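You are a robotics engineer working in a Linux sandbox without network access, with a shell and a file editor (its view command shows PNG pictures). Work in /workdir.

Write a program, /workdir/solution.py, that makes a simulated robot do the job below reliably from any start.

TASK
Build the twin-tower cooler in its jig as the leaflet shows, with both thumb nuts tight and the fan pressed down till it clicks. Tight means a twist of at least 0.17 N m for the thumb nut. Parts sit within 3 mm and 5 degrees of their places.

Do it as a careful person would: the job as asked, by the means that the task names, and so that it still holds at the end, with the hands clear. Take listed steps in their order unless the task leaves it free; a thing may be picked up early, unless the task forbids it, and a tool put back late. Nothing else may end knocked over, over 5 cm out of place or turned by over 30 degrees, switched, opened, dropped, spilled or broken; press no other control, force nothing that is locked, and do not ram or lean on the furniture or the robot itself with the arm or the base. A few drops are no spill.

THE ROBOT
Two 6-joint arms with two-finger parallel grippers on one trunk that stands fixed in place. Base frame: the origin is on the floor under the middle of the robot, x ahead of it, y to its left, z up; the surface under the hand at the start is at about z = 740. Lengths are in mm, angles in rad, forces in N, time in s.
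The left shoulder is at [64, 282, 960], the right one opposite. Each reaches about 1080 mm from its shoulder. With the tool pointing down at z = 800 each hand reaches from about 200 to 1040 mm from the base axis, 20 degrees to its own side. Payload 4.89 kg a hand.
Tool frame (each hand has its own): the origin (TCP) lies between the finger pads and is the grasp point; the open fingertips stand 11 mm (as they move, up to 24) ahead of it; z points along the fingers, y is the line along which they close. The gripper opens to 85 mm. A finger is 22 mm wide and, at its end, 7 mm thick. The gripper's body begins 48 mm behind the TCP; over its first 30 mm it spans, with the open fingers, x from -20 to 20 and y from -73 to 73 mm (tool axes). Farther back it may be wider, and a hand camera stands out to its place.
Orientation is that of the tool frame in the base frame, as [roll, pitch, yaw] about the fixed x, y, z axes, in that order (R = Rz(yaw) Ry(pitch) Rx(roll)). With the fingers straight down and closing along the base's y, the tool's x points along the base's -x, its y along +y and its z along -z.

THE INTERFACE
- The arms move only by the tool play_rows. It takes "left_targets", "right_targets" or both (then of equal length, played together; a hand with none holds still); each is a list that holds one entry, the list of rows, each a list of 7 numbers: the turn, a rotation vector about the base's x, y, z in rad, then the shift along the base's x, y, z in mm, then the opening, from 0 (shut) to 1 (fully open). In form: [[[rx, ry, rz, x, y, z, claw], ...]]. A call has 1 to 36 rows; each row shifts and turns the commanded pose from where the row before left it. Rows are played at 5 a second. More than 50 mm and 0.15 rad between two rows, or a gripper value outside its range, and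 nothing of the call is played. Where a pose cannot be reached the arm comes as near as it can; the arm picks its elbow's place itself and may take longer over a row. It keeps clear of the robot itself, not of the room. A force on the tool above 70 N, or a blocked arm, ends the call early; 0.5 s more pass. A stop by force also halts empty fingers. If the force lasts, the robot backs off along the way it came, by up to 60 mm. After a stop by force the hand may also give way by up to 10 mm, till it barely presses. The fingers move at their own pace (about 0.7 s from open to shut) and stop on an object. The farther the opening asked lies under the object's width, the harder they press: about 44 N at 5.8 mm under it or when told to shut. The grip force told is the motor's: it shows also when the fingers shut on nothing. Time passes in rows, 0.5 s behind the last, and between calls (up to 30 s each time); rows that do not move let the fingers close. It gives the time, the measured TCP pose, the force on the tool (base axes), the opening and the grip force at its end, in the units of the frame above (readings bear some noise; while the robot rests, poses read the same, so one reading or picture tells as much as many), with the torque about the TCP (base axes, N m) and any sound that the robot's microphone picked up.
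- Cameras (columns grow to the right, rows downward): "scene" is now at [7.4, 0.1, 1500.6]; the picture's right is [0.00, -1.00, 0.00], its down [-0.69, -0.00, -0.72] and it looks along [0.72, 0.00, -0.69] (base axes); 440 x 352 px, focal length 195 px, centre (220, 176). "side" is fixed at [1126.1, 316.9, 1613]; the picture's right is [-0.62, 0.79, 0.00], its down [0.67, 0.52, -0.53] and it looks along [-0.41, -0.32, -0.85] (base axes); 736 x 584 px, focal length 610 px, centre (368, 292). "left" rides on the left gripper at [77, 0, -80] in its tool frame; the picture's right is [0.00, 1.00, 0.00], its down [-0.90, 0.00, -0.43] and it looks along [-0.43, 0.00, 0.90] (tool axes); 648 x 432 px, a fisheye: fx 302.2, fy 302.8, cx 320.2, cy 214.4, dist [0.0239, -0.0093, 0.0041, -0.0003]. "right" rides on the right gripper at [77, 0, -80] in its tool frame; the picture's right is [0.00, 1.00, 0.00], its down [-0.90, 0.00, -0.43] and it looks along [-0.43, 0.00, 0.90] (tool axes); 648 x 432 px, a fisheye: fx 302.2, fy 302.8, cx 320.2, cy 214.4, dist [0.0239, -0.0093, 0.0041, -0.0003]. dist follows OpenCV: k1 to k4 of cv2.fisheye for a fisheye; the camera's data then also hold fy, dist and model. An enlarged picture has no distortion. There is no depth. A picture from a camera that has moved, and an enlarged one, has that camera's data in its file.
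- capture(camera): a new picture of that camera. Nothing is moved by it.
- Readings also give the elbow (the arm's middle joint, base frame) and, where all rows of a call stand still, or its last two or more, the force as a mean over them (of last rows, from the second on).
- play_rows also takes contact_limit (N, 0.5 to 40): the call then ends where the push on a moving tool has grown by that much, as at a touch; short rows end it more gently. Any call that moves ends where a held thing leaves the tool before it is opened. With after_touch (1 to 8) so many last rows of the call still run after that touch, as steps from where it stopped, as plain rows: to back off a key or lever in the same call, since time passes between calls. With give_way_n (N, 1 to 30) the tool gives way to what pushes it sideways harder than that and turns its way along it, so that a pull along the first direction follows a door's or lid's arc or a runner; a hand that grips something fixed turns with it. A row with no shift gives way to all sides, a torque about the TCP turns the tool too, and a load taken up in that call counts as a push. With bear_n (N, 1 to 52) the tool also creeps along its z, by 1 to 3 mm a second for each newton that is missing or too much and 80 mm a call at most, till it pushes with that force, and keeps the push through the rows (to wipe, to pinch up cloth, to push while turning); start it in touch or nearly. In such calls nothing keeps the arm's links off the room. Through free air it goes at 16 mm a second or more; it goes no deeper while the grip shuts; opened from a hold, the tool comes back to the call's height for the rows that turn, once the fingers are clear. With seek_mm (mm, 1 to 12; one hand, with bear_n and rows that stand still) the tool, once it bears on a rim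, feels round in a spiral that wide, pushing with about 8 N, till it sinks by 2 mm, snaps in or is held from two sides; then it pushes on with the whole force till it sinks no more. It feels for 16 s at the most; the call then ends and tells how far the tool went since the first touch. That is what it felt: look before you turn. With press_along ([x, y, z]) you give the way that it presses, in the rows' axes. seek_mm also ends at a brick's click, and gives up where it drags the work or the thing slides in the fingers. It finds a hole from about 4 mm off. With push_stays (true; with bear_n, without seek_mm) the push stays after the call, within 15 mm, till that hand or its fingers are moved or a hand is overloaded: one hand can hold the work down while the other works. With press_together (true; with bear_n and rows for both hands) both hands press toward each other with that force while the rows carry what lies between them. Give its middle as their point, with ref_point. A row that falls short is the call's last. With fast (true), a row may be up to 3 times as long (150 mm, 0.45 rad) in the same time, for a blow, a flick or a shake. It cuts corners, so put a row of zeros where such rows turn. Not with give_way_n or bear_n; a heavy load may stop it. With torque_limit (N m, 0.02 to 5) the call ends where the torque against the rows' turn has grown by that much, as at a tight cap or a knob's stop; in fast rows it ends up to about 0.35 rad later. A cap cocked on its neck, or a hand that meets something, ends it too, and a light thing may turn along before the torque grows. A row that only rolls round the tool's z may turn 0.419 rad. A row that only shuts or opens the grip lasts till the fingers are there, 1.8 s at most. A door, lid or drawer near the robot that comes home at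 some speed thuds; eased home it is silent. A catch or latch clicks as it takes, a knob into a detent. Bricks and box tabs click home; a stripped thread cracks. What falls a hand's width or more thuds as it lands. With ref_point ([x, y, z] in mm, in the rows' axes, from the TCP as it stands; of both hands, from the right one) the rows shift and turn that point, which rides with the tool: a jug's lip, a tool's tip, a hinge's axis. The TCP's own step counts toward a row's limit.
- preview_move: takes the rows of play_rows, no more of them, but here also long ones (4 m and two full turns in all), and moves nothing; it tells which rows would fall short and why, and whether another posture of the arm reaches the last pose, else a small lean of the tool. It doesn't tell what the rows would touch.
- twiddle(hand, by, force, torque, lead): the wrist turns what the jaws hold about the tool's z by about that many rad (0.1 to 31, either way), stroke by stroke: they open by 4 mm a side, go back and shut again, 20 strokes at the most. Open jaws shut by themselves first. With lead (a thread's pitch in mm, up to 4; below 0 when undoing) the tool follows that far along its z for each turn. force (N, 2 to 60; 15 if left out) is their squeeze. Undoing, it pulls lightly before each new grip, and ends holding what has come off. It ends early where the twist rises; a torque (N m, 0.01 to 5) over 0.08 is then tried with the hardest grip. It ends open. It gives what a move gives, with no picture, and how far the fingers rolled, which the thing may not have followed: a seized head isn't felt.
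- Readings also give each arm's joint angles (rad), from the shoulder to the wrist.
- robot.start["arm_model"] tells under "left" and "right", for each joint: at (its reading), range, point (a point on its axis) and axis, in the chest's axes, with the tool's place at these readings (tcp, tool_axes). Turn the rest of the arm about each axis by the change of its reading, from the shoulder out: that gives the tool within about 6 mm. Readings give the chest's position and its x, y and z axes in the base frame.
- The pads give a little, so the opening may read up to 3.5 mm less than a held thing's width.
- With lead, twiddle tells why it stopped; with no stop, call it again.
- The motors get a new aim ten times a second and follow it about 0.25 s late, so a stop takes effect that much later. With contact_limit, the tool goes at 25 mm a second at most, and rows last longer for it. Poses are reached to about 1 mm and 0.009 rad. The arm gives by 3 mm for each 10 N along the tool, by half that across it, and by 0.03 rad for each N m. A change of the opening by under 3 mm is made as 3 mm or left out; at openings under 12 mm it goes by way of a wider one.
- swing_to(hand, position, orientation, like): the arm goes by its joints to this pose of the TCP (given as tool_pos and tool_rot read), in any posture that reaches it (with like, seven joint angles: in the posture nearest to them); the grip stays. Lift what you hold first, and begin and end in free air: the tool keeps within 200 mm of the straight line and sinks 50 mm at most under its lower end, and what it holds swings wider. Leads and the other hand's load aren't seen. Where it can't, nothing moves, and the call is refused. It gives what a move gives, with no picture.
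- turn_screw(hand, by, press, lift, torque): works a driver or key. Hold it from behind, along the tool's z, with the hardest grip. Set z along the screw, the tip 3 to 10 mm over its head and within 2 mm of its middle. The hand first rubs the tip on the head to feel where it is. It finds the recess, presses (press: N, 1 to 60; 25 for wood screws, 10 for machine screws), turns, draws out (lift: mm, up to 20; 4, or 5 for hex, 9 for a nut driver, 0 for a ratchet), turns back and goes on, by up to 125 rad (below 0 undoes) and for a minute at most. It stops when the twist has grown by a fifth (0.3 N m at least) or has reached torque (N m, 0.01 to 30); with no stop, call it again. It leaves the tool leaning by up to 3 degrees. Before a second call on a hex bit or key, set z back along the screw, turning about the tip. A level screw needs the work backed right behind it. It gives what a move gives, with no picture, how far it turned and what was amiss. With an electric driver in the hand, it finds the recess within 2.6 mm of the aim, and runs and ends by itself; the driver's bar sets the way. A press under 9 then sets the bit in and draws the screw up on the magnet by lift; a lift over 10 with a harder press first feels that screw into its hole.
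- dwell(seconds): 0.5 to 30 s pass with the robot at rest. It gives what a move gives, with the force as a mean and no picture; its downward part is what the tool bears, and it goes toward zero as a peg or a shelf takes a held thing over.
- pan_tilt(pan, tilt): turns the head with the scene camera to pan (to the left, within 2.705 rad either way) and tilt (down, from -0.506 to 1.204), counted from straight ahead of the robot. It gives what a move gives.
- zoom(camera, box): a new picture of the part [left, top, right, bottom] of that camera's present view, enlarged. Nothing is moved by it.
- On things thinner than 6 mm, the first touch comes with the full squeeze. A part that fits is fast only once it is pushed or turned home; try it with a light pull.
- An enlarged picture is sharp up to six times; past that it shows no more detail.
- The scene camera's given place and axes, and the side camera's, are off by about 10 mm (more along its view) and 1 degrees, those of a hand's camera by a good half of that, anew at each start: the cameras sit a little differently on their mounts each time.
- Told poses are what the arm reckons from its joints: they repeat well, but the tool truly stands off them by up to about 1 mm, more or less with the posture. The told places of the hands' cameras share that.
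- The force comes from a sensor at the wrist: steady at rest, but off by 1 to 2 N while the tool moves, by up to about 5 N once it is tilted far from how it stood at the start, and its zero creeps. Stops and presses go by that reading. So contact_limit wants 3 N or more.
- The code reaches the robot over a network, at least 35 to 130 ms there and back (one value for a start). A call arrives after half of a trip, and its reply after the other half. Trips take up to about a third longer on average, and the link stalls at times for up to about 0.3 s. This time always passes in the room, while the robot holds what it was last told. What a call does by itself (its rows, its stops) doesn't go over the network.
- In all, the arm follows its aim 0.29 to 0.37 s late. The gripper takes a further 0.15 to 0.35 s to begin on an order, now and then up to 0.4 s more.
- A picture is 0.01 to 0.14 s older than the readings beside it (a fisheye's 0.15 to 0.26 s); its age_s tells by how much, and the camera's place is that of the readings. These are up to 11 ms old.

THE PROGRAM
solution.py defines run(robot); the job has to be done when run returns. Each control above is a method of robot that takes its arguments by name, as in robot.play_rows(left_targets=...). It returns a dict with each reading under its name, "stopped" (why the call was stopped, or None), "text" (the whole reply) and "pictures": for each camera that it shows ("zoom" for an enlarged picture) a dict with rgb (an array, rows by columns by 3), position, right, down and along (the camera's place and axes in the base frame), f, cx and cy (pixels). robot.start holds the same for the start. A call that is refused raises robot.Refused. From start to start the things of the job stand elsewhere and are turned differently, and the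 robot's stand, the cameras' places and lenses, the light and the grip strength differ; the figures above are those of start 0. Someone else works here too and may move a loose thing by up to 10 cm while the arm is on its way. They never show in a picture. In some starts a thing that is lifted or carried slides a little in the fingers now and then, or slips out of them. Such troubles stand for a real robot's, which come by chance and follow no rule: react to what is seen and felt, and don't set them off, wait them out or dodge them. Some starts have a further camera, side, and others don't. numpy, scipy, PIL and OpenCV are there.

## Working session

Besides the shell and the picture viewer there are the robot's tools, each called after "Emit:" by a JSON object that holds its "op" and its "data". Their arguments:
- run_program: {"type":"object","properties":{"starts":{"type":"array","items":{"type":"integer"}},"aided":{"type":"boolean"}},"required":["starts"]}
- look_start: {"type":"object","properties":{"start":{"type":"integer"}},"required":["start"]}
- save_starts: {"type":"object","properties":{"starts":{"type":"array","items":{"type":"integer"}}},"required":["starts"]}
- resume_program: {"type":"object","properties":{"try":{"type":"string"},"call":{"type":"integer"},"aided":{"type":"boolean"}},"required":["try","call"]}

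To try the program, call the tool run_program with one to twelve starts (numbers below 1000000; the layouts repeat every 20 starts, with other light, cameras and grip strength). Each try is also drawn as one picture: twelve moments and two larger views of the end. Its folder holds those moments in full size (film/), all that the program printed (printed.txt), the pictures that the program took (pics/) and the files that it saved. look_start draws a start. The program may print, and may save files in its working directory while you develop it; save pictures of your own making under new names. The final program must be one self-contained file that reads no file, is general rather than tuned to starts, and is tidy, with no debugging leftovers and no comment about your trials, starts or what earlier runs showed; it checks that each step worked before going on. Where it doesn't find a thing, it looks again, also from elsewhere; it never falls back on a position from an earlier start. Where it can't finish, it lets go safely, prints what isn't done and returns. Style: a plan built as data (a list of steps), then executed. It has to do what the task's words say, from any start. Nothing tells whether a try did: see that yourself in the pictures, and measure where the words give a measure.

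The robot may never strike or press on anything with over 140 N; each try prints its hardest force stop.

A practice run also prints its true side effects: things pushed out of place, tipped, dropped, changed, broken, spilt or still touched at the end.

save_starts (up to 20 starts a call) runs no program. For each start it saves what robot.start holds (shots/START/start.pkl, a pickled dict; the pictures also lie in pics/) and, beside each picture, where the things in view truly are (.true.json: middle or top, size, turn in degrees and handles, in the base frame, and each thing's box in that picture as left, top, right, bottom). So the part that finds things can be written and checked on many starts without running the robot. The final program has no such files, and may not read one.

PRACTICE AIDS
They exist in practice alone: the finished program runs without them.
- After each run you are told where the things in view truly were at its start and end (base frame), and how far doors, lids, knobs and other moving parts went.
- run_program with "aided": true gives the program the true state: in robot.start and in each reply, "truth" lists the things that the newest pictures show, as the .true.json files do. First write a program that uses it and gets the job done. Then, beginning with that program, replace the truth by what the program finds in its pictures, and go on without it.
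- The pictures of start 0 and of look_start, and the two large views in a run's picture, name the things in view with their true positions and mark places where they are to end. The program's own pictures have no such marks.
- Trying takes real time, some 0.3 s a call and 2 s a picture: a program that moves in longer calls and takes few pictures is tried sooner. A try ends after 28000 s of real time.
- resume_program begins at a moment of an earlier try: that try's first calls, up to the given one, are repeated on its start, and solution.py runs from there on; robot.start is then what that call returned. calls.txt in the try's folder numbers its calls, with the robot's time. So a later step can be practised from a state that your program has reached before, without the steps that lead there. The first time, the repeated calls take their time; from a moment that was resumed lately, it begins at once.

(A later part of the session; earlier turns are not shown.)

```bash
cd /workdir; cat dev/meas.py; cat dev/m3.py; cat dev/m4.py; cat dev/lib0.py; cat ana0.py; cat mont.py
```

```text
import pickle, sys
src=''.join(open(f'/workdir/src/{n}.py').read() for n in ('a_geom','b_models','c_vision'))
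exec(src)
np.set_printoptions(precision=2,suppress=True,linewidth=170)
def overlay(shape,T,view,others=(),im=None,k=1):
    if im is None: im=cv2.resize(np.ascontiguousarray(view.picture['rgb']),None,fx=k,fy=k,interpolation=cv2.INTER_CUBIC)
    e=Edges(shape,T,view,1,others)
    if len(e.local):
        m,t=e.match(T,0.2)
        for (u,v),tt in zip(e.uv,t):
            cv2.circle(im,(int(((u+.5)*k-.5)*16),int(((v+.5)*k-.5)*16)),16,(0,255,255) if tt>0.5 else (255,0,255),-1,cv2.LINE_AA,4)
    return im
def save(ims,cols=3,name='m.png',w=None):
    if w: ims=[cv2.resize(i,(w,int(w*i.shape[0]/i.shape[1])),interpolation=cv2.INTER_AREA) for i in ims]
    h=max(i.shape[0] for i in ims); ww=max(i.shape[1] for i in ims)
    W=np.zeros((h*((len(ims)+cols-1)//cols),ww*min(cols,len(ims)),3),'u1')
    for k,i in enumerate(ims): W[k//cols*h:k//cols*h+i.shape[0],k%cols*ww:k%cols*ww+i.shape[1]]=i
    cv2.imwrite('/workdir/'+name,W[:,:,::-1])
def tri(views,uvs,T=np.eye(4)):
    A=np.zeros((3,3));b=np.zeros(3)
    for v,(u,w) in zip(views,uvs):
        p=v.picture; d=unit(v.pose[:3,:3]@np.array([(u-p['cx']+.5)/p['f'],(w-p['cy']+.5)/p['f'],1])); M=np.eye(3)-np.outer(d,d); A+=M;b+=M@v.pose[:3,3]
    return apply(inv(T),np.linalg.solve(A,b))
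def edge_scan(shape_edges,T,views,shape,reach=3.0):
    """for straight edges (a,b): best 2D offset across, by summed step strength over the views"""
    for a,b in shape_edges:
        a=np.array(a,float);b=np.array(b,float); t=unit(b-a)
        ax=[i for i in range(3) if abs(t[i])<0.5]
        g=np.arange(-reach,reach+.01,0.1); U,W=np.meshgrid(g,g)
        off=np.zeros(U.shape+(3,)); off[...,ax[0]]=U; off[...,ax[1]]=W
        tot=np.zeros(U.shape); nv=0
        for v in views:
            pts=a+(b-a)*np.linspace(.15,.85,12)[:,None]
            eye=apply(inv(T),v.pose[:3,3])
            ok=~shape.hides(pts,eye,-0.5)&v.contains(v.project(apply(T,pts)),10)
            if ok.sum()<5: continue
            nv+=1
            uv=v.project(apply(T,pts[ok][:,None,None]+off[None]))
            n=unit(np.diff(v.project(apply(T,[a,b])),axis=0)[0][::-1]*[1,-1])
            d=np.mean([sample(v.features,x+n*.8)-sample(v.features,x-n*.8) for x in uv],0)
            s=np.linalg.norm(d,axis=-1); tot+=np.sqrt(s)
        i=np.unravel_index(tot.argmax(),tot.shape)
        print('edge',a,b,'->','xyz'[ax[0]],round(a[ax[0]]+U[i],1),'xyz'[ax[1]],round(a[ax[1]]+W[i],1),'views',nv,'score',round(tot.max()/max(nv,1),2))
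G=pickle.load(open('/workdir/runs/006_start19/geo.pkl','rb'))
mount={'left':np.eye(4),'right':np.eye(4)}
def views(tag): return [View(v['pic'],mount[v['hand']]) for v in G['views'] if v['tag']==tag]
def score(shape,T,V,blur=0.15):
    s=0;n=0
    for v in V:
        e=Edges(shape,T,v,1.5)
        if len(e.local):
            sig=np.hypot(blur*e.scale,0.6)
            s+=((e.strengths*np.exp(-.5*(e.places/sig)**2)).max(1)*e.weight).sum(); n+=e.weight.sum()
    return s-0.35*n
def tune(build,par,T,V,free,mf=None,rounds=3,fixed=(),steps=(1.0,0.4,0.15)):
    for r in range(rounds):
        st=steps[min(r,len(steps)-1)]
        T,q=fit(build(**par),T,V,free,reach=3,mount_free=mf)
        for k in par:
            if k in fixed: continue
            c=par[k]; vals=c+st*np.arange(-3,4); sc=[]
            for x in vals:
                try: sc.append(score(build(**{**par,k:x}),T,V,st/2))
                except Exception: sc.append(-1e9)
            par[k]=round(float(vals[np.argmax(np.array(sc)-1e-3*np.abs(vals-c))]),2)
        print(r,round(q,3),T[:3,3],round(np.degrees(heading(T)),2),par,flush=True)
    return par,T
exec(open('/workdir/dev/meas.py').read())
T,m=pickle.load(open('dev/cal2.pkl','rb')); mount['left'][:]=m['left']
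F=[5,5,1,0,0,.1]; ims=[]
def go(tag,build,par,c,y,show,pre=np.eye(4),mf=None,free=F,fixed=(),steps=(.6,.3,.1)):
    V=views(tag); print(tag)
    T=shift(c[0]-1.3,c[1],739.3)@turn(z=np.radians(y))@pre
    T,q=fit(build(**par),T,V,free,reach=8,mount_free=mf)
    par,T=tune(build,par,T,V,free,mf,fixed=fixed,steps=steps,rounds=len(steps))
    ims.extend(overlay(build(**par),T,V[i]) for i in show)
def base(hx,hy,h,g0,g1,gd,gc,sy,sr,sh):
    return Shape([box((-hx,hx),(-hy,hy),(0,gd)),Solid(corners((-hx,hx),(-g0,g0),gd)+corners((-hx,hx),(-g0+gc,g0-gc),h)),
       *mirrored([Solid(corners((-hx,hx),(g1,hy),gd)+corners((-hx,hx),(g1+gc,hy),h)),rod(0,sy,[(h,sr),(sh-.8,sr),(sh,sr-.8)])],x=False)])
def clamp(hx,hy,h,sy,hr,pr,ph,pt,pc):
    return Shape([box((-hx,hx),(-hy,hy),(0,h)),rod(0,0,[(h,pr),(pc,pr),(ph,pt)])],ring((0,sy,h),hr)+ring((0,-sy,h),hr))
def nut(r,z0,z1,r0):
    return Shape([rod(0,0,[(0,r0),(z0,r0)]),rod(0,0,[(z0,r),(z1,r)],sides=32)])
def fan(hx,hy,z0,z1,sr,tx,ty,tz,rr,zb):
    return Shape([box((-hx,hx),(-hy,hy),(z0,z1)),rod(0,0,[(zb,sr),(z0,sr)]),box((-tx,tx),(-ty,ty),(z1,tz))],[e for s in (1,-1) for e in ring((s*hx,0,(z0+z1)/2),rr,(s,0,0))])
go('grooved base',base,dict(hx=18,hy=44,h=10,g0=6.6,g1=15.4,gd=6,gc=0.2,sy=33,sr=3,sh=29),(558,263),27,[1,0])
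go('clamp block',clamp,dict(hx=18,hy=44,h=10,sy=33,hr=3.6,pr=4,ph=20,pt=2.2,pc=17),(473,210),163,[1])
go('thumb nut',nut,dict(r=11.7,z0=11,z1=22,r0=7.5),(526,-55),0,[1],free=[5,5,1,0,0,0])
go('tower fan',fan,dict(hx=19,hy=30,z0=24,z1=84,sr=9,tx=7,ty=13,tz=106,rr=27.5,zb=0),(485,86),175,[0,2],pre=shift(z=19)@turn(y=np.pi/2)@shift(z=-53))
save(ims)
exec(open('/workdir/dev/m3.py').read().split("go('grooved")[0])
def tube(path,r,sides=16):
    path=np.array(path,float); d=unit(np.diff(path,axis=0)); out=[]
    for i in range(len(d)):
        pts=[]
        for j,k in ((i,max(i-1,0)),(i+1,min(i+1,len(d)-1))):
            n=unit(d[i]+d[k]); a=np.arange(sides)[:,None]*2*np.pi/sides
            u=np.cross(n,[0,1,0])/(n@d[i]); pts.append(path[j]+r*1.01*(np.cos(a)*u+np.sin(a)*[0,1,0]))
        out.append(Solid(np.vstack(pts)))
    return out
def pipe(lx,r,c,cone,top,tr):
    return tube([(-lx,0,cone),(-lx,0,r+c),(-lx+c,0,r),(lx-c,0,r),(lx,0,r+c),(lx,0,cone)],r)+[rod(s*lx,0,[(cone,r),(top,tr)],sides=16) for s in (1,-1)]
def post(y0,foot,top,bi=51,bo=59.2,bt=53.2,ti=39,w=23,s0=6.6,s1=15.4,ch=3,cw=1.8):
    so=[Solid(corners((bi,bo),(y0-w,y0+w),(foot,top-ch))+corners((bt,bo),(y0-w,y0+w),top))]
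    for lo,hi in ((-w,-s1),(-s0,s0),(s1,w)):
        nar=(y0+(lo if lo==-w else lo+cw),y0+(hi if hi==w else hi-cw))
        so.append(Solid(corners((ti,bi),(y0+lo,y0+hi),(foot,top-ch))+corners((ti,bi),nar,top)))
    return mirrored(so,y=False)
def holder(px,py,pz,top,y0,bi,bo,bt,ya,yb,z,lx,r,c,cone,ptop,tr):
    P=pipe(lx,r,c,cone,ptop,tr)
    return Shape([box((-px,px),(-py,py),(0,pz)),*post(y0,pz,top,bi,bo,bt),*post(-y0,pz,top,bi,bo,bt),*[Solid(s.points+[0,y,z]) for s in P for y in (ya,yb)]])
def rest(hx,h,pr,ph,pt,pc): return Shape([box((-hx,hx),(-hx,hx),(0,h)),rod(0,0,[(h,pr),(pc,pr),(ph,pt)])])
def pack(hx,hy,h,sy,r0,r1,d): return Shape([box((-hx,hx),(-hy,hy),(0,h))],[e for s in (1,-1) for e in ring((0,s*sy,h),r1)+ring((0,s*sy,h-d),r0)])
def cover(hx,hy,h): return Shape([box((-hx,hx),(-hy,hy),(0,h))])
go('pipe holder',holder,dict(px=64,py=58,pz=7,top=40,y0=33,bi=51,bo=59.2,bt=53.2,ya=-44,yb=22,z=7,lx=46.7,r=4,c=10,cone=101,ptop=109,tr=1.8),(696,405),-103,[0,1,3])
go('fan rest',rest,dict(hx=36,h=16,pr=4,ph=26,pt=2.1,pc=23),(560,365),-90,[],steps=(.4,.15))
go('fin pack',pack,dict(hx=25,hy=27.6,h=30,sy=11,r0=4.5,r1=6,d=0.05),(479,-146),-82,[1,3],mf=[5,5,5,.01,.01,.01],fixed=('d','hx','h'))
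go('tower cover',cover,dict(hx=25,hy=28,h=14),(617,-298),-6,[1])
save(ims)
import numpy as np, time, pickle
from scipy.spatial.transform import Rotation as Rot

def Rz(a): return Rot.from_rotvec([0,0,a]).as_matrix()
def Ry(a): return Rot.from_rotvec([0,a,0]).as_matrix()
def Rx(a): return Rot.from_rotvec([a,0,0]).as_matrix()
DOWN = np.diag([-1.,1,-1])
CAMP = np.array([77.,0,-80]); CAMA=np.array([-0.43,0,0.903])
class Bot:
    def __init__(s, robot):
        s.r=robot; s.last=dict(robot.start); s.claw={'left':1.,'right':1.}
    def upd(s, r):
        s.last.update(r); return r
    def pose(s,h):
        return np.array(s.last[h+'_tool_pos'],float), Rot.from_euler('xyz',s.last[h+'_tool_rot']).as_matrix()
    def rows(s,h,p,R,claw=None,step=40,astep=0.14):
        p0,R0=s.pose(h)
        if claw is not None: s.claw[h]=claw
        rv=Rot.from_matrix(R@R0.T).as_rotvec(); d=np.array(p,float)-p0
        n=int(max(1,np.ceil(np.linalg.norm(d)/step),np.ceil(np.linalg.norm(rv)/astep)))
        return [list(map(float,[*(rv/n),*(d/n),s.claw[h]])) for _ in range(n)]
    def move(s,h,p,R,claw=None,step=40,**kw):
        rows=s.rows(h,p,R,claw,step)
        for i in range(0,len(rows),36):
            r=s.upd(s.r.play_rows(**{h+'_targets':[rows[i:i+36]]},**kw))
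            if r['stopped']: print('stopped',r['stopped']); break
        return r
    def grip(s,h,claw):
        s.claw[h]=claw
        return s.upd(s.r.play_rows(**{h+'_targets':[[[0,0,0,0,0,0,claw]]]}))
    def view(s,h,target,dist,yaw,tilt=0.0):
        R=Rz(yaw)@Ry(tilt)@DOWN
        cam=np.array(target)-dist*(R@CAMA)
        return s.move(h,cam-R@CAMP,R)
import pickle, json, numpy as np
for s in range(20):
    d = pickle.load(open(f'shots/{s}/start.pkl','rb'))
    print('---', s, list(d['pictures'].keys()), d['left_tool_pos'], d['right_tool_pos'], d['chest position'], d['head pan, tilt'])
    things={}
    for cam in ['scene','left','right','side']:
        try: t=json.load(open(f'shots/{s}/pics/000_{cam}.true.json'))['things']
        except Exception as e: continue
        for x in t: things[(x['name'],tuple(x['centre']))]=x
    for k,x in sorted(things.items()):
        print('   %-20s'%x['name'], x['centre'], x['size'], x['yaw'], x['tilt'], x['foot_top_z'], {k:v for k,v in x.items() if k not in ('name','centre','size','yaw','tilt','foot_top_z','box')} or '')
import sys
from PIL import Image
def mont(paths, out, cols=3, w=None):
    ims=[Image.open(p).convert('RGB') for p in paths]
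    if w: ims=[im.resize((w,int(im.height*w/im.width)),Image.LANCZOS) for im in ims]
    cw=max(i.width for i in ims); ch=max(i.height for i in ims)
    rows=(len(ims)+cols-1)//cols
    W=Image.new('RGB',(cw*cols,ch*rows))
    for k,im in enumerate(ims): W.paste(im,((k%cols)*cw,(k//cols)*ch))
    W.save(out)
if __name__=='__main__':
    mont(sys.argv[4:], sys.argv[1], int(sys.argv[2]), int(sys.argv[3]) or None)
```

View /workdir/start0/pics/000_side.png

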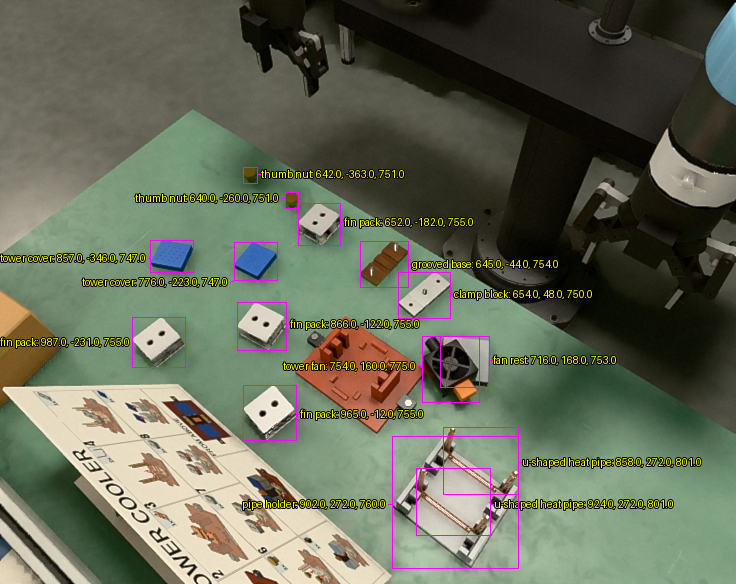

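```bash
cd /workdir; python3 ana0.py | head -60; cat shots/0/pics/000_scene.true.json | head -c 2500; cat runs/007_start19/printed.txt | tail -30; ls runs/006_start19 runs/006_start19/pics | head -80
```

```text
--- 0 ['scene', 'right', 'left', 'side'] [681.8, 305.1, 1075.0] [600.3, -262.1, 1001.8] [0.1, 0.1, 960.1] [0.002, 0.761]
   clamp block          [654.0, 48.0, 750.0] [36.0, 88.0, 20.0] 82.0 0 [740.0, 760.0] 
   fan rest             [716.0, 168.0, 753.0] [72.0, 72.0, 26.0] -59.0 0 [740.0, 766.0] 
   fin pack             [652.0, -182.0, 755.0] [50.0, 56.0, 30.0] -87.0 0 [740.0, 770.0] 
   fin pack             [866.0, -122.0, 755.0] [50.0, 56.0, 30.0] 8.0 0 [740.0, 770.0] 
   fin pack             [965.0, -12.0, 755.0] [50.0, 56.0, 30.0] -100.0 0 [740.0, 770.0] 
   fin pack             [987.0, -231.0, 755.0] [50.0, 56.0, 30.0] -96.0 0 [740.0, 770.0] 
   grooved base         [645.0, -44.0, 754.0] [36.0, 88.0, 29.0] -91.0 0 [740.0, 769.0] 
   pipe holder          [902.0, 272.0, 760.0] [128.0, 116.0, 40.0] -90.0 0 [740.0, 780.0] 
   thumb nut            [640.0, -260.0, 751.0] [24.0, 24.0, 22.0] 11.0 0 [740.0, 762.0] 
   thumb nut            [642.0, -363.0, 751.0] [24.0, 24.0, 22.0] 132.0 0 [740.0, 762.0] 
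   tower cover          [776.0, -223.0, 747.0] [50.0, 56.0, 14.0] 98.0 0 [740.0, 754.0] 
   tower cover          [857.0, -346.0, 747.0] [50.0, 56.0, 14.0] 26.0 0 [740.0, 754.0] 
   tower fan            [754.0, 160.0, 775.0] [38.0, 60.0, 106.0] -24.0 90 [756.0, 794.0] 
   u-shaped heat pipe   [858.0, 272.0, 801.0] [102.0, 8.0, 109.0] -90.0 0 [747.0, 856.0] 
   u-shaped heat pipe   [924.0, 272.0, 801.0] [102.0, 8.0, 109.0] -90.0 0 [747.0, 856.0] 
--- 1 ['scene', 'right', 'left', 'side'] [606.4, 497.5, 1069.3] [554.6, -80.9, 1042.2] [-0.0, 0.1, 959.9] [0.113, 0.857]
   clamp block          [532.0, 116.0, 750.0] [36.0, 88.0, 20.0] -83.0 0 [740.0, 760.0] 
   fan rest             [560.0, 365.0, 753.0] [72.0, 72.0, 26.0] -90.0 0 [740.0, 766.0] 
   fin pack             [515.0, 2.0, 755.0] [50.0, 56.0, 30.0] -108.0 0 [740.0, 770.0] 
   fin pack             [733.0, -87.0, 755.0] [50.0, 56.0, 30.0] 113.0 0 [740.0, 770.0] 
   fin pack             [740.0, -174.0, 755.0] [50.0, 56.0, 30.0] -88.0 0 [740.0, 770.0] 
   fin pack             [854.0, -143.0, 755.0] [50.0, 56.0, 30.0] -143.0 0 [740.0, 770.0] 
   grooved base         [486.0, 369.0, 754.0] [36.0, 88.0, 29.0] 1.0 0 [740.0, 769.0] 
   pipe holder          [694.0, 415.0, 760.0] [128.0, 116.0, 40.0] -98.0 0 [740.0, 780.0] 
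   thumb nut            [498.0, 221.0, 751.0] [24.0, 24.0, 22.0] 42.0 0 [740.0, 762.0] 
   thumb nut            [610.0, -57.0, 751.0] [24.0, 24.0, 22.0] 179.0 0 [740.0, 762.0] 
   tower cover          [527.0, -142.0, 747.0] [50.0, 56.0, 14.0] -32.0 0 [740.0, 754.0] 
   tower cover          [650.0, -225.0, 747.0] [50.0, 56.0, 14.0] -129.0 0 [740.0, 754.0] 
   tower fan            [762.0, 118.0, 766.0] [38.0, 60.0, 106.0] -16.0 74 [734.0, 799.0] 
   u-shaped heat pipe   [650.0, 421.0, 801.0] [102.0, 8.0, 109.0] -98.0 0 [747.0, 856.0] 
   u-shaped heat pipe   [716.0, 412.0, 801.0] [102.0, 8.0, 109.0] -98.0 0 [747.0, 856.0] 
--- 2 ['scene', 'right', 'left', 'side'] [634.0, 414.3, 1055.5] [549.1, -113.2, 1105.0] [0.0, -0.0, 959.9] [0.108, 0.873]
   clamp block          [530.0, 204.0, 750.0] [36.0, 88.0, 20.0] 115.0 0 [740.0, 760.0] 
   cooler leaflet       [930.0, 164.0, 873.0] [420.0, 193.0, 265.0] -84.0 0 [740.0, 1005.0] 
   fan rest             [540.0, 359.0, 753.0] [72.0, 72.0, 26.0] -54.0 0 [740.0, 766.0] 
   fin pack             [576.0, -194.0, 755.0] [50.0, 56.0, 30.0] -21.0 0 [740.0, 770.0] 
   fin pack             [654.0, -280.0, 755.0] [50.0, 56.0, 30.0] 173.0 0 [740.0, 770.0] 
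   fin pack             [696.0, 7.0, 755.0] [50.0, 56.0, 30.0] -59.0 0 [740.0, 770.0] 
   fin pack             [751.0, -113.0, 755.0] [50.0, 56.0, 30.0] -42.0 0 [740.0, 770.0] 
   grooved base         [534.0, 60.0, 754.0] [36.0, 88.0, 29.0] 79.0 0 [740.0, 769.0] 
   pipe holder          [719.0, 389.0, 760.0] [128.0, 116.0, 40.0] -87.0 0 [740.0, 780.0] 
   thumb nut            [505.0, -2.0, 751.0] [24.0, 24.0, 22.0] 14.0 0 [740.0, 762.0] 
   thumb nut            [770.0, 270.0, 751.0] [24.0, 24.0, 22.0] 169.0 0 [740.0, 762.0] 
   tower cover          [495.0, -163.0, 747.0] [50.0, 56.0, 14.0] -178.0 0 [740.0, 754.0] 
   tower cover          [583.0, -33.0, 747.0] [50.0, 56.0, 14.0] 54.0 0 [740.0, 754.0] 
   tower fan            [574.0, 363.0, 775.0] [38.0, 60.0, 106.0] 12.0 90 [756.0, 794.0] 
   u-shaped heat pipe   [675.0, 387.0, 801.0] [102.0, 8.0, 109.0] -87.0 0 [747.0, 856.0] 
   u-shaped heat pipe   [741.0, 391.0, 801.0] [102.0, 8.0, 109.0] -87.0 0 [747.0, 856.0] 
--- 3 ['scene', 'right', 'left', 'side'] [616.0, 271.0, 1069.3] [532.2, -175.6, 1000.6] [-0.1, -0.0, 959.9] [0.094, 0.789]
   clamp block          [647.0, 32.0, 750.0] [36.0, 88.0, 20.0] -133.0 0 [740.0, 760.0] 
   fan rest             [660.0, 315.0, 753.0] [72.0, 72.0, 26.0] -90.0 0 [740.0, 766.0] 
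   fin pack             [756.0, -48.0, 755.0] [50.0, 56.0, 30.0] -3.0 0 [740.0, 770.0] 
   fin pack             [783.0, -282.0, 755.0] [50.0, 56.0, 30.0] 37.0 0 [740.0, 770.0] 
   fin pack             [865.0, -160.0, 755.0] [50.0, 56.0, 30.0] -7.0 0 [740.0, 770.0] 
   fin pack             [872.0, -15.0, 755.0] [50.0, 56.0, 30.0] 38.0 0 [740.0, 770.0] 
   grooved base         [645.0, 172.0, 754.0] [36.0, 88.0, 29.0] -62.0 0 [740.0, 769.0] 
   pipe holder          [801.0, 351.0, 760.0] [128.0, 116.0, 40.0] -54.0 0 [740.0, 780.0] 
   thumb nut            [588.0, 295.0, 751.0] [24.0, 24.0, 22.0] -156.0 0 [740.0, 762.0] 
   thumb nut            [679.0, 106.0, 751.0] [24.0, 24.0, 22.0] -177.0 0 [740.0, 762.0] 
{"time_s": 0.0, "things": [{"name": "grooved base", "centre": [645.0, -44.0, 754.0], "size": [36.0, 88.0, 29.0], "yaw": -91.0, "tilt": 0, "foot_top_z": [740.0, 769.0], "box": [227, 189, 234, 205]}, {"name": "clamp block", "centre": [654.0, 48.0, 750.0], "size": [36.0, 88.0, 20.0], "yaw": 82.0, "tilt": 0, "foot_top_z": [740.0, 760.0], "box": [207, 189, 217, 204]}, {"name": "u-shaped heat pipe", "centre": [858.0, 272.0, 801.0], "size": [102.0, 8.0, 109.0], "yaw": -90.0, "tilt": 0, "foot_top_z": [747.0, 856.0], "box": [162, 156, 182, 171]}, {"name": "u-shaped heat pipe", "centre": [924.0, 272.0, 801.0], "size": [102.0, 8.0, 109.0], "yaw": -90.0, "tilt": 0, "foot_top_z": [747.0, 856.0], "box": [164, 149, 184, 164]}, {"name": "fin pack", "centre": [652.0, -182.0, 755.0], "size": [50.0, 56.0, 30.0], "yaw": -87.0, "tilt": 0, "foot_top_z": [740.0, 770.0], "box": [252, 188, 264, 201]}, {"name": "fin pack", "centre": [965.0, -12.0, 755.0], "size": [50.0, 56.0, 30.0], "yaw": -100.0, "tilt": 0, "foot_top_z": [740.0, 770.0], "box": [218, 152, 227, 162]}, {"name": "fin pack", "centre":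 [866.0, -122.0, 755.0], "size": [50.0, 56.0, 30.0], "yaw": 8.0, "tilt": 0, "foot_top_z": [740.0, 770.0], "box": [236, 162, 248, 172]}, {"name": "fin pack", "centre": [987.0, -231.0, 755.0], "size": [50.0, 56.0, 30.0], "yaw": -96.0, "tilt": 0, "foot_top_z": [740.0, 770.0], "box": [253, 149, 262, 159]}, {"name": "tower cover", "centre": [857.0, -346.0, 747.0], "size": [50.0, 56.0, 14.0], "yaw": 26.0, "tilt": 0, "foot_top_z": [740.0, 754.0], "box": [274, 163, 287, 173]}, {"name": "tower cover", "centre": [776.0, -223.0, 747.0], "size": [50.0, 56.0, 14.0], "yaw": 98.0, "tilt": 0, "foot_top_z": [740.0, 754.0], "box": [256, 174, 268, 183]}, {"name": "thumb nut", "centre": [642.0, -363.0, 751.0], "size": [24.0, 24.0, 22.0], "yaw": 132.0, "tilt": 0, "foot_top_z": [740.0, 762.0]}, {"name": "thumb nut", "centre": [640.0, -260.0, 751.0], "size": [24.0, 24.0, 22.0], "yaw": 11.0, "tilt": 0, "foot_top_z": [740.0, 762.0]}, {"name": "tower fan", "centre": [754.0, 160.0, 775.0], "size": [38.0, 60.0, 106.0], "yaw": -24.0, "tilt": 90, "foot_top_z": [756.0, 794.0], "box": [182, 172, 201, 187]}, {"name": "fan rest", "centre": [716.0, 168.0, 753.0], "size": [72.0, 72.0, 26.0], "yaw": -59.0, "tilt": 0, "foot_top_z": [740.0, 766.0], "box": [181, 184, 199, 196]}, {"name": "pipe holder", "centre": [902.0, 272.0, 760.0], "size": [128.0, 116.0, 40.0], "yaw": -90.0, "tilt": 0, "foot_top_z": [740.0, 780.0], "box": [16cmd [0. 0. 0.] tool [0. 0. 0.] cam [0. 0. 0.] camhit [0. 0.] seen [-0. -0.]
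cmd [0. 0. 0.] tool [0. 0. 0.] cam [0. 0. 0.] camhit [0. 0.] seen [-0. -0.]
cmd [0.25 0.   0.  ] tool [0. 0. 0.] cam [0.  0.  0.1] camhit [0. 0.] seen [ 0.02 -0.  ]
cmd [0.5 0.  0. ] tool [0.9 0.  0.1] cam [ 0.9 -0.2  0.1] camhit [ 0.92 -0.18] seen [0.97 0.07]
cmd [0.75 0.   0.  ] tool [0.9 0.  0.1] cam [ 0.9 -0.2  0.2] camhit [ 0.92 -0.18] seen [0.98 0.06]
cmd [1. 0. 0.] tool [0.9 0.  0.1] cam [ 0.9 -0.2  0.2] camhit [ 0.92 -0.18] seen [0.97 0.07]
cmd [1.25 0.   0.  ] tool [0.9 0.  0.1] cam [ 0.9 -0.2  0.2] camhit [ 0.92 -0.18] seen [0.99 0.07]
cmd [1.5 0.  0. ] tool [0.9 0.  0.1] cam [ 0.9 -0.2  0.2] camhit [ 0.92 -0.18] seen [0.97 0.07]
cmd [1.75 0.   0.  ] tool [2.1 0.1 0.1] cam [2.  0.1 0. ] camhit [2.04 0.18] seen [1.93 0.16]
cmd [ 1.75 -0.25  0.  ] tool [2.1 0.1 0.1] cam [2.  0.1 0. ] camhit [2.04 0.18] seen [1.95 0.17]
cmd [ 1.75 -0.5   0.  ] tool [2.1 0.1 0.1] cam [2.  0.1 0. ] camhit [2.04 0.18] seen [1.95 0.15]
cmd [ 1.75 -0.75  0.  ] tool [ 2.  -0.8  0.1] cam [ 2.1 -1.   0.3] camhit [ 2.08 -1.02] seen [ 2.04 -0.84]
cmd [ 1.75 -1.    0.  ] tool [ 2.1 -0.8  0.1] cam [ 2.1 -1.   0.3] camhit [ 2.1  -1.02] seen [ 2.05 -0.83]
cmd [ 1.75 -1.25  0.  ] tool [ 2.1 -0.8  0.1] cam [ 2.1 -1.   0.3] camhit [ 2.1  -1.02] seen [ 2.06 -0.84]
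cmd [ 1.75 -1.5   0.  ] tool [ 2.1 -0.8  0.1] cam [ 2.1 -1.   0.3] camhit [ 2.1  -1.02] seen [ 2.06 -0.84]
cmd [ 1.75 -1.75  0.  ] tool [ 2.1 -0.8  0.1] cam [ 2.1 -1.   0.3] camhit [ 2.1  -1.02] seen [ 2.06 -0.83]
cmd [ 1.75 -1.75  0.  ] tool [ 1.6 -1.7  0.3] cam [ 1.8 -1.8  0.3] camhit [ 1.82 -1.84] seen [ 1.68 -1.68]
cmd [ 1.75 -1.75  0.  ] tool [ 1.7 -1.4  0.2] cam [ 1.9 -1.7  0.1] camhit [ 1.9  -1.72] seen [ 1.79 -1.53]
cmd [ 1.75 -1.75  0.  ] tool [ 1.8 -1.7  0. ] cam [ 1.9 -1.8  0. ] camhit [ 1.9  -1.82] seen [ 1.79 -1.59]
cmd [ 1.75 -1.75  0.  ] tool [ 1.8 -1.7  0.1] cam [ 1.9 -1.8  0. ] camhit [ 1.9  -1.82] seen [ 1.79 -1.59]
cmd [ 2.05 -1.75  0.  ] tool [ 1.9 -1.6  0. ] cam [ 2.  -1.7  0.1] camhit [ 2.   -1.72] seen [ 1.88 -1.53]
cmd [ 2.35 -1.75  0.  ] tool [ 2.7 -1.5  0. ] cam [ 2.8 -1.7  0.1] camhit [ 2.8  -1.74] seen [ 2.7  -1.44]
cmd [ 2.35 -1.45  0.  ] tool [ 2.7 -0.4  0. ] cam [ 2.7 -0.5  0.2] camhit [ 2.7  -0.48] seen [ 2.58 -0.49]
cmd [ 2.35 -1.15  0.  ] tool [ 2.5 -0.9  0.2] cam [ 2.7 -0.7  0.3] camhit [ 2.72 -0.68] seen [ 2.6  -0.76]
runs/006_start19:
calls.txt
film
film.png
geo.pkl
pics
printed.txt
solution.py

runs/006_start19/pics:
000_left.json
000_left.png
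000_right.json
000_right.png
000_scene.json
000_scene.png
000_side.json
000_side.png
005_zoom.json
005_zoom.png
009_zoom.json
009_zoom.png
013_zoom.json
013_zoom.png
016_zoom.json
016_zoom.png
020_zoom.json
020_zoom.png
024_zoom.json
024_zoom.png
027_zoom.json
027_zoom.png
031_zoom.json
031_zoom.png
035_zoom.json
035_zoom.png
038_zoom.json
038_zoom.png
042_zoom.json
042_zoom.png
046_zoom.json
046_zoom.png
049_zoom.json
049_zoom.png
053_zoom.json
053_zoom.png
057_zoom.json
057_zoom.png
060_zoom.json
060_zoom.png
064_zoom.json
064_zoom.png
068_zoom.json
068_zoom.png
071_zoom.json
071_zoom.png
075_zoom.json
075_zoom.png
079_zoom.json
079_zoom.png
082_zoom.json
082_zoom.png
086_zoom.json
086_zoom.png
090_zoom.json
090_zoom.png
093_zoom.json
093_zoom.png
097_zoom.json
097_zoom.png
100_zoom.json
100_zoom.png
104_zoom.json
104_zoom.png
107_zoom.json
107_zoom.png
111_zoom.json
111_zoom.png
114_zoom.json
114_zoom.pngTraceback (most recent call last):
  File "/workdir/ana0.py", line 4, in <module>
    print('---', s, list(d['pictures'].keys()), d['left_tool_pos'], d['right_tool_pos'], d['chest position'], d['head pan, tilt'])
    ~~~~~^^^^^^^^^^^^^^^^^^^^^^^^^^^^^^^^^^^^^^^^^^^^^^^^^^^^^^^^^^^^^^^^^^^^^^^^^^^^^^^^^^^^^^^^^^^^^^^^^^^^^^^^^^^^^^^^^^^^^^^^^
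BrokenPipeError: [Errno 32] Broken pipe
```

```bash
cd /workdir; python3 mont.py m.png 4 440 $(for i in $(seq 0 19); do echo shots/$i/pics/000_scene.png; done)
```

```text
(no output)
```

View /workdir/m.png

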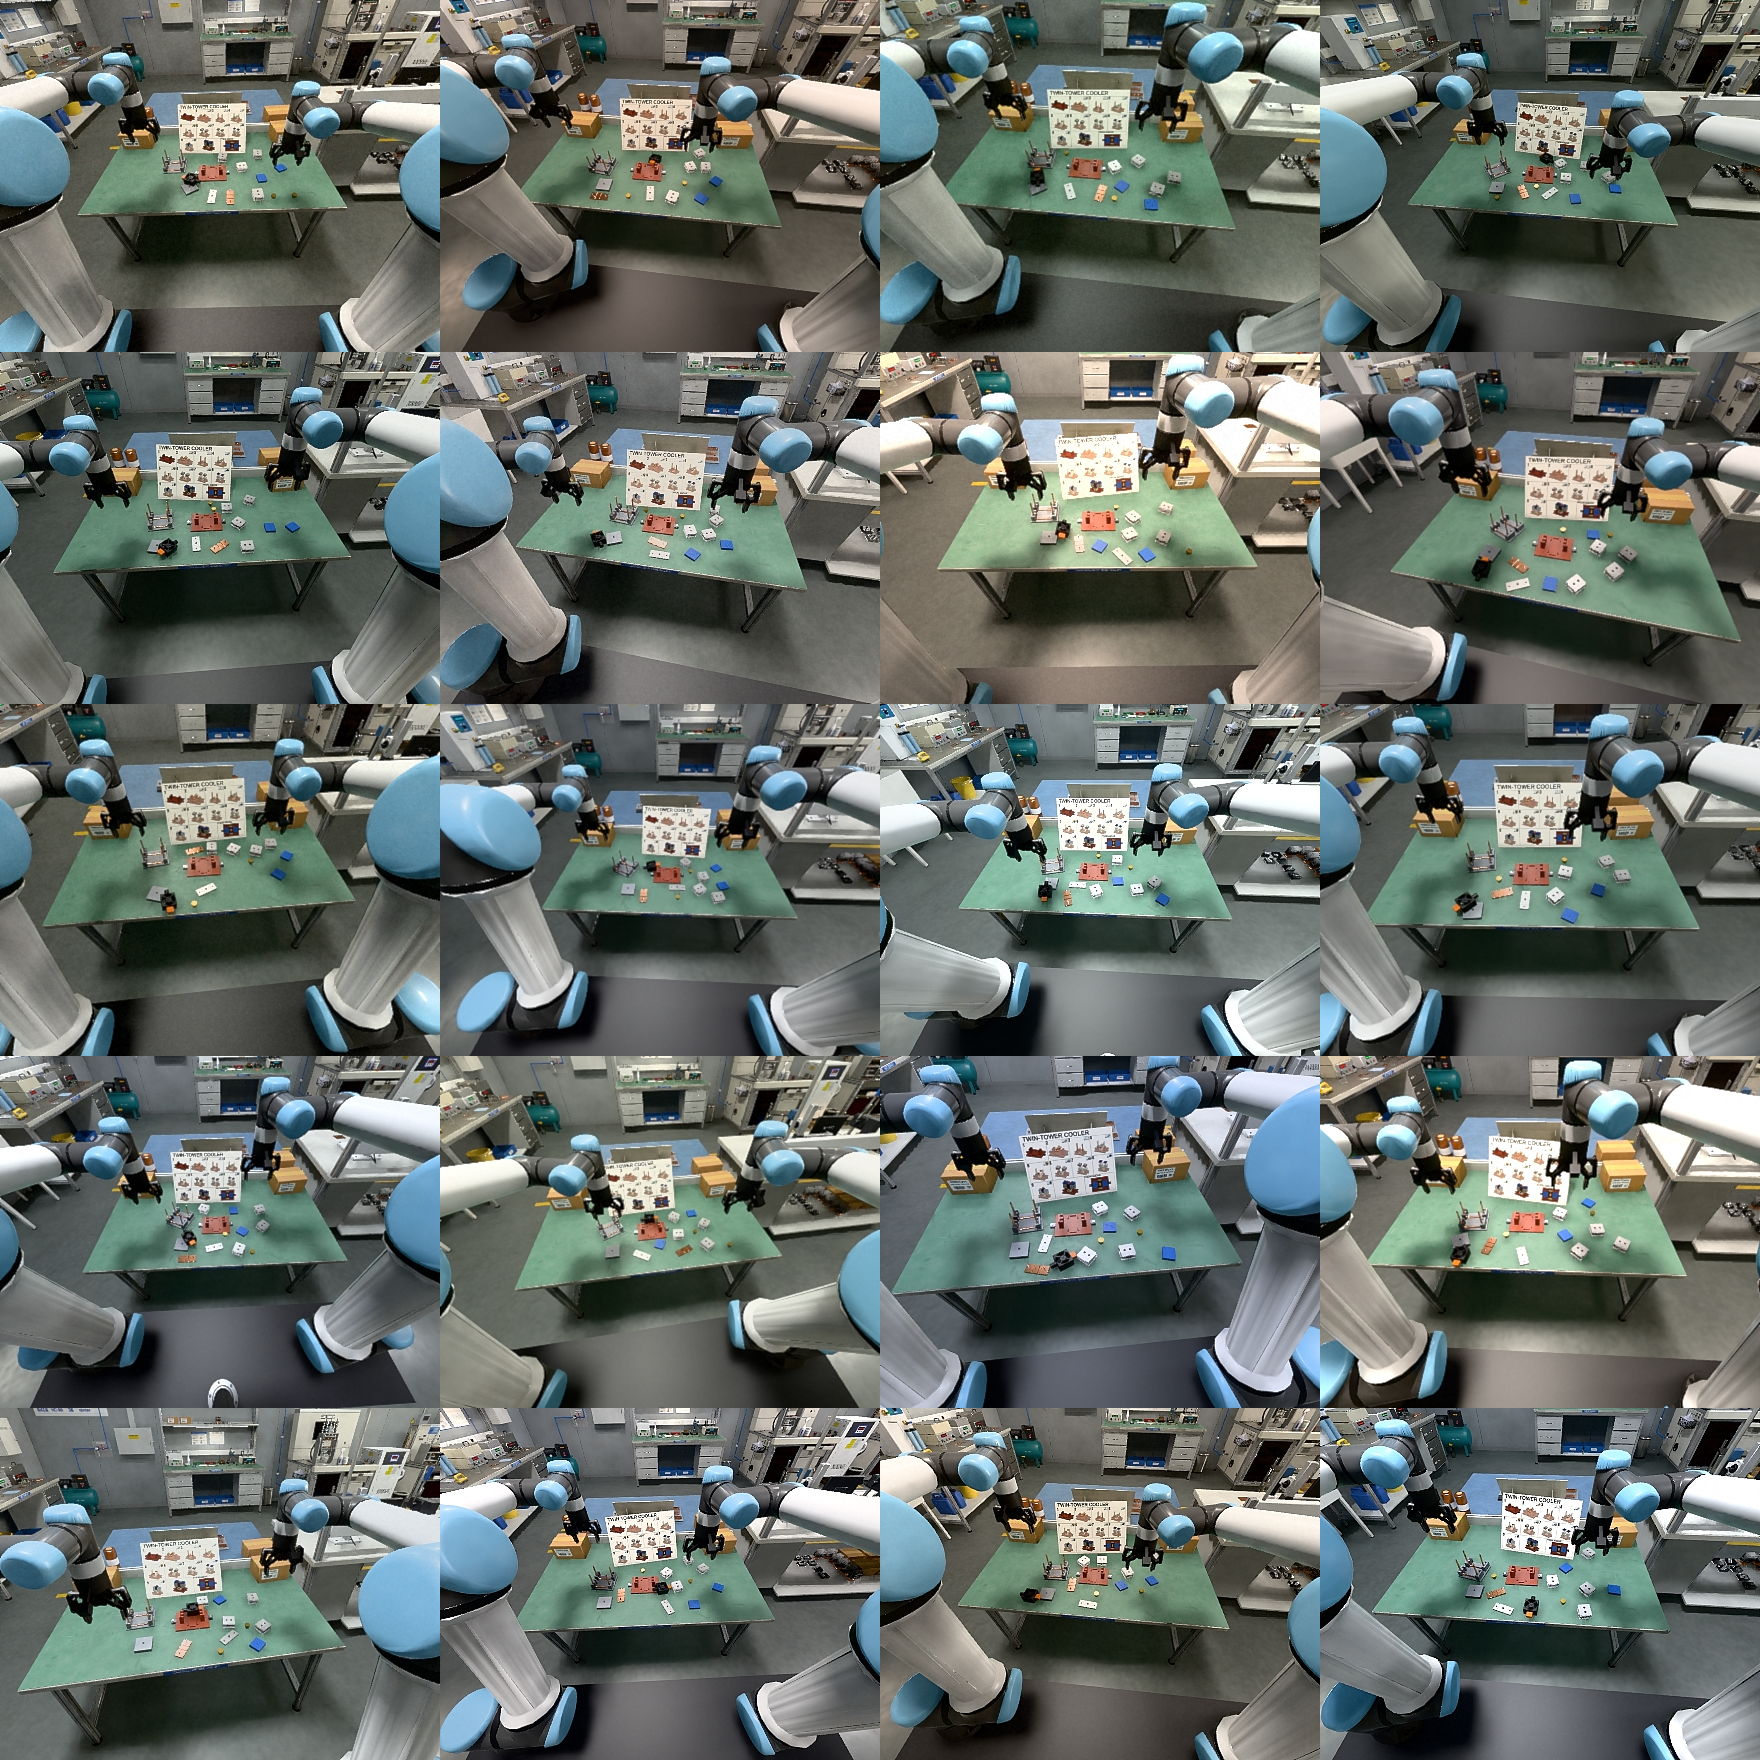

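Emit:
{"op": "save_starts", "data": {"starts": [20,21,22,23,24,36,40,41]}}

```text
shots/20: start.pkl, pics/000_scene.true.json, pics/000_right.true.json, pics/000_left.true.json, pics/000_side.true.json
shots/21: start.pkl, pics/000_scene.true.json, pics/000_right.true.json, pics/000_left.true.json, pics/000_side.true.json
shots/22: start.pkl, pics/000_scene.true.json, pics/000_right.true.json, pics/000_left.true.json, pics/000_side.true.json
shots/23: start.pkl, pics/000_scene.true.json, pics/000_right.true.json, pics/000_left.true.json, pics/000_side.true.json
shots/24: start.pkl, pics/000_scene.true.json, pics/000_right.true.json, pics/000_left.true.json, pics/000_side.true.json
shots/36: start.pkl, pics/000_scene.true.json, pics/000_right.true.json, pics/000_left.true.json, pics/000_side.true.json
shots/40: start.pkl, pics/000_scene.true.json, pics/000_right.true.json, pics/000_left.true.json, pics/000_side.true.json
shots/41: start.pkl, pics/000_scene.true.json, pics/000_right.true.json, pics/000_left.true.json, pics/000_side.true.json
```

```bash
cd /workdir; python3 -c "
import pickle, json
d=pickle.load(open('shots/0/start.pkl','rb'))
print(list(d.keys())); print(json.dumps(d['arm_model'])); print(d['text'][:1500]); print({k:v for k,v in d['pictures']['left'].items() if k!='rgb'})
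for s in (0,20,40,1,21,41,2,22,3,23,4,24,16,36):
    d=pickle.load(open(f'shots/{s}/start.pkl','rb'))
    t=json.load(open(f'shots/{s}/pics/000_scene.true.json'))['things']
    print(s,[(x['name'],x['centre'],x['yaw'],x['tilt']) for x in t if 'fan' in x['name']], d['left_tool_pos'], list(d['pictures']))
"
```

```text
['stopped', 'text', 'time_s', 'left_tool_pos', 'left_tool_rot', 'left_contact_force', 'left_ft_torque', 'left_gripper_width', 'left_grasp_force', 'left_joint angles', 'left_elbow', 'right_tool_pos', 'right_tool_rot', 'right_contact_force', 'right_ft_torque', 'right_gripper_width', 'right_grasp_force', 'right_joint angles', 'right_elbow', 'chest position', 'chest axes', 'head pan, tilt', 'pictures', 'arm_model']
{"left": {"at": [-0.03159, 0.3077, 0.0, 1.38562, 1.69349, 1.5701, -0.03194], "range": [[-2.96706, 2.96706], [-1.65806, 1.95477], [0.0, 0.0], [0.03491, 2.86234], [-1.15192, 4.76475], [-2.96706, 2.96706], [-3.05433, 3.05433]], "point": [[60.0, 420.0, 0.0], [64.4, 282.1, 0.0], [64.4, 282.1, 0.0], [188.8, 417.1, 405.0], [577.7, 429.3, 357.2], [581.7, 302.4, 357.2], [681.7, 305.5, 257.2]], "axis": [[0.0, 0.0, -1.0], [-0.0315, 0.9995, 0.0], [0.0, 0.0, 0.0], [-0.0315, 0.9995, 0.0], [0.0315, -0.9995, 0.0], [0.9995, 0.0315, 0.0002], [-0.0003, 0.0007, 1.0]], "slides": [false, false, false, false, false, false, false], "tcp": [681.7, 305.4, 115.2], "tool_axes": [[-1.0, 0.0003, -0.0003], [0.0003, 1.0, -0.0007], [0.0003, -0.0007, -1.0]]}, "right": {"at": [0.04381, 0.18518, 0.0, 1.73468, 1.92056, 1.57027, 0.04451], "range": [[-2.96706, 2.96706], [-1.65806, 1.95477], [0.0, 0.0], [0.03491, 2.86234], [-1.15192, 4.76475], [-2.96706, 2.96706], [-3.05433, 3.05433]], "point": [[60.0, -420.0, 0.0], [54.0, -282.1, 0.0], [54.0, -282.1, 0.0], [137.9, -409.6, 417.7], [505.9,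 -393.4, 283.7], [500.3, -266.5, 283.7], [600.3, -262.1, 183.7]], "axis": [[0.0, 0.0, 1.0], [-0.0439, 0.999, 0.0], [0.0, 0.0, 0.0], [-0.0439, 0.999, 0.0], [0.0439, -0.999, 0.0], [-0.999, -0.0439, -0.0008], [0.0007, 0.0006, -1.0]], "slides": [false, false, false, false, false, false, false], "tcp": [600.4, -262.0, 41.7], "tool_axes": [[-1.0, 0.0007, -0.0007], [0.0007, 1.0, 0.0006], [0.0007, 0.0006, -1.0]]}}
time_s: 0.0
left_tool_pos: [681.8, 305.1, 1075.0]
left_tool_rot: [-3.142, 0.0, -3.141]
left_contact_force: [0.0, 0.0, 0.0]
left_ft_torque: [0.0, 0.0, 0.0]
left_gripper_width: 85.3
left_grasp_force: 0.0
left_joint angles: [-0.031, 0.307, 0.0, 1.386, 1.693, 1.571, -0.031]
left_elbow: [189.1, 416.9, 1365.1]
right_tool_pos: [600.3, -262.1, 1001.8]
right_tool_rot: [-3.141, 0.0, 3.142]
right_contact_force: [0.0, 0.0, 0.0]
right_ft_torque: [0.0, 0.0, 0.0]
right_gripper_width: 85.3
right_grasp_force: 0.0
right_joint angles: [0.044, 0.185, 0.0, 1.735, 1.92, 1.571, 0.045]
right_elbow: [137.9, -410.0, 1378.1]
chest position: [0.1, 0.1, 960.1]
chest axes: [[1.0, -0.0002, 0.0], [0.0002, 1.0, 0.0], [0.0, 0.0, 1.0]]
head pan, tilt: [0.002, 0.761]
{'position': array([ 604.4,  305. , 1155.4]), 'right': array([-8.0e-04,  1.0e+00, -1.3e-03]), 'down': array([0.9027, 0.0013, 0.4304]), 'along': array([ 4.304e-01, -8.000e-04, -9.027e-01]), 'f': 302.2, 'cx': 320.2, 'cy': 214.4, 'fy': 302.8, 'dist': array([ 0.0239, -0.0093,  0.0041, -0.0003]), 'model': 'fisheye', 'age_s': 0.218}
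0 [('tower fan', [754.0, 160.0, 775.0], -24.0, 90), ('fan rest', [716.0, 168.0, 753.0], -59.0, 0)] [681.8, 305.1, 1075.0] ['scene', 'right', 'left', 'side']
20 [('tower fan', [754.0, 160.0, 775.0], -24.0, 90), ('fan rest', [716.0, 168.0, 753.0], -59.0, 0)] [590.8, 327.6, 1089.3] ['scene', 'right', 'left', 'side']
40 [('tower fan', [754.0, 160.0, 775.0], -24.0, 90), ('fan rest', [716.0, 168.0, 753.0], -59.0, 0)] [637.0, 304.6, 1024.5] ['scene', 'right', 'left', 'side']
1 [('tower fan', [762.0, 118.0, 766.0], -16.0, 74), ('fan rest', [560.0, 365.0, 753.0], -90.0, 0)] [606.4, 497.5, 1069.3] ['scene', 'right', 'left', 'side']
21 [('tower fan', [762.0, 118.0, 766.0], -16.0, 74), ('fan rest', [560.0, 365.0, 753.0], -90.0, 0)] [529.9, 395.4, 1001.8] ['scene', 'right', 'left', 'side']
41 [('tower fan', [762.0, 118.0, 766.0], -16.0, 74), ('fan rest', [560.0, 365.0, 753.0], -90.0, 0)] [651.4, 430.7, 1015.1] ['scene', 'right', 'left', 'side']
2 [('tower fan', [574.0, 363.0, 775.0], 12.0, 90), ('fan rest', [540.0, 359.0, 753.0], -54.0, 0)] [634.0, 414.3, 1055.5] ['scene', 'right', 'left', 'side']
22 [('tower fan', [574.0, 362.0, 775.0], 12.0, 90), ('fan rest', [540.0, 359.0, 753.0], -54.0, 0)] [608.4, 334.6, 1066.2] ['scene', 'right', 'left', 'side']
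3 [('tower fan', [914.0, 72.0, 759.0], 52.0, 90), ('fan rest', [660.0, 315.0, 753.0], -90.0, 0)] [616.0, 271.0, 1069.3] ['scene', 'right', 'left', 'side']
23 [('tower fan', [914.0, 72.0, 759.0], 52.0, 90), ('fan rest', [660.0, 315.0, 753.0], -90.0, 0)] [540.1, 256.0, 1027.9] ['scene', 'right', 'left', 'side']
4 [('tower fan', [650.0, 175.0, 769.0], -100.0, 82), ('fan rest', [676.0, 230.0, 753.0], -100.0, 0)] [666.2, 337.0, 1007.0] ['scene', 'right', 'left', 'side']
24 [('tower fan', [650.0, 175.0, 769.0], -100.0, 82), ('fan rest', [676.0, 230.0, 753.0], -100.0, 0)] [613.0, 299.2, 1089.0] ['scene', 'right', 'left', 'side']
16 [('tower fan', [875.0, -6.0, 775.0], -16.0, 90), ('fan rest', [710.0, 215.0, 753.0], -90.0, 0)] [513.2, 225.3, 1095.1] ['scene', 'right', 'left', 'side']
36 [('tower fan', [875.0, -6.0, 775.0], -16.0, 90), ('fan rest', [710.0, 215.0, 753.0], -90.0, 0)] [532.3, 175.3, 1100.8] ['scene', 'right', 'left', 'side']
```

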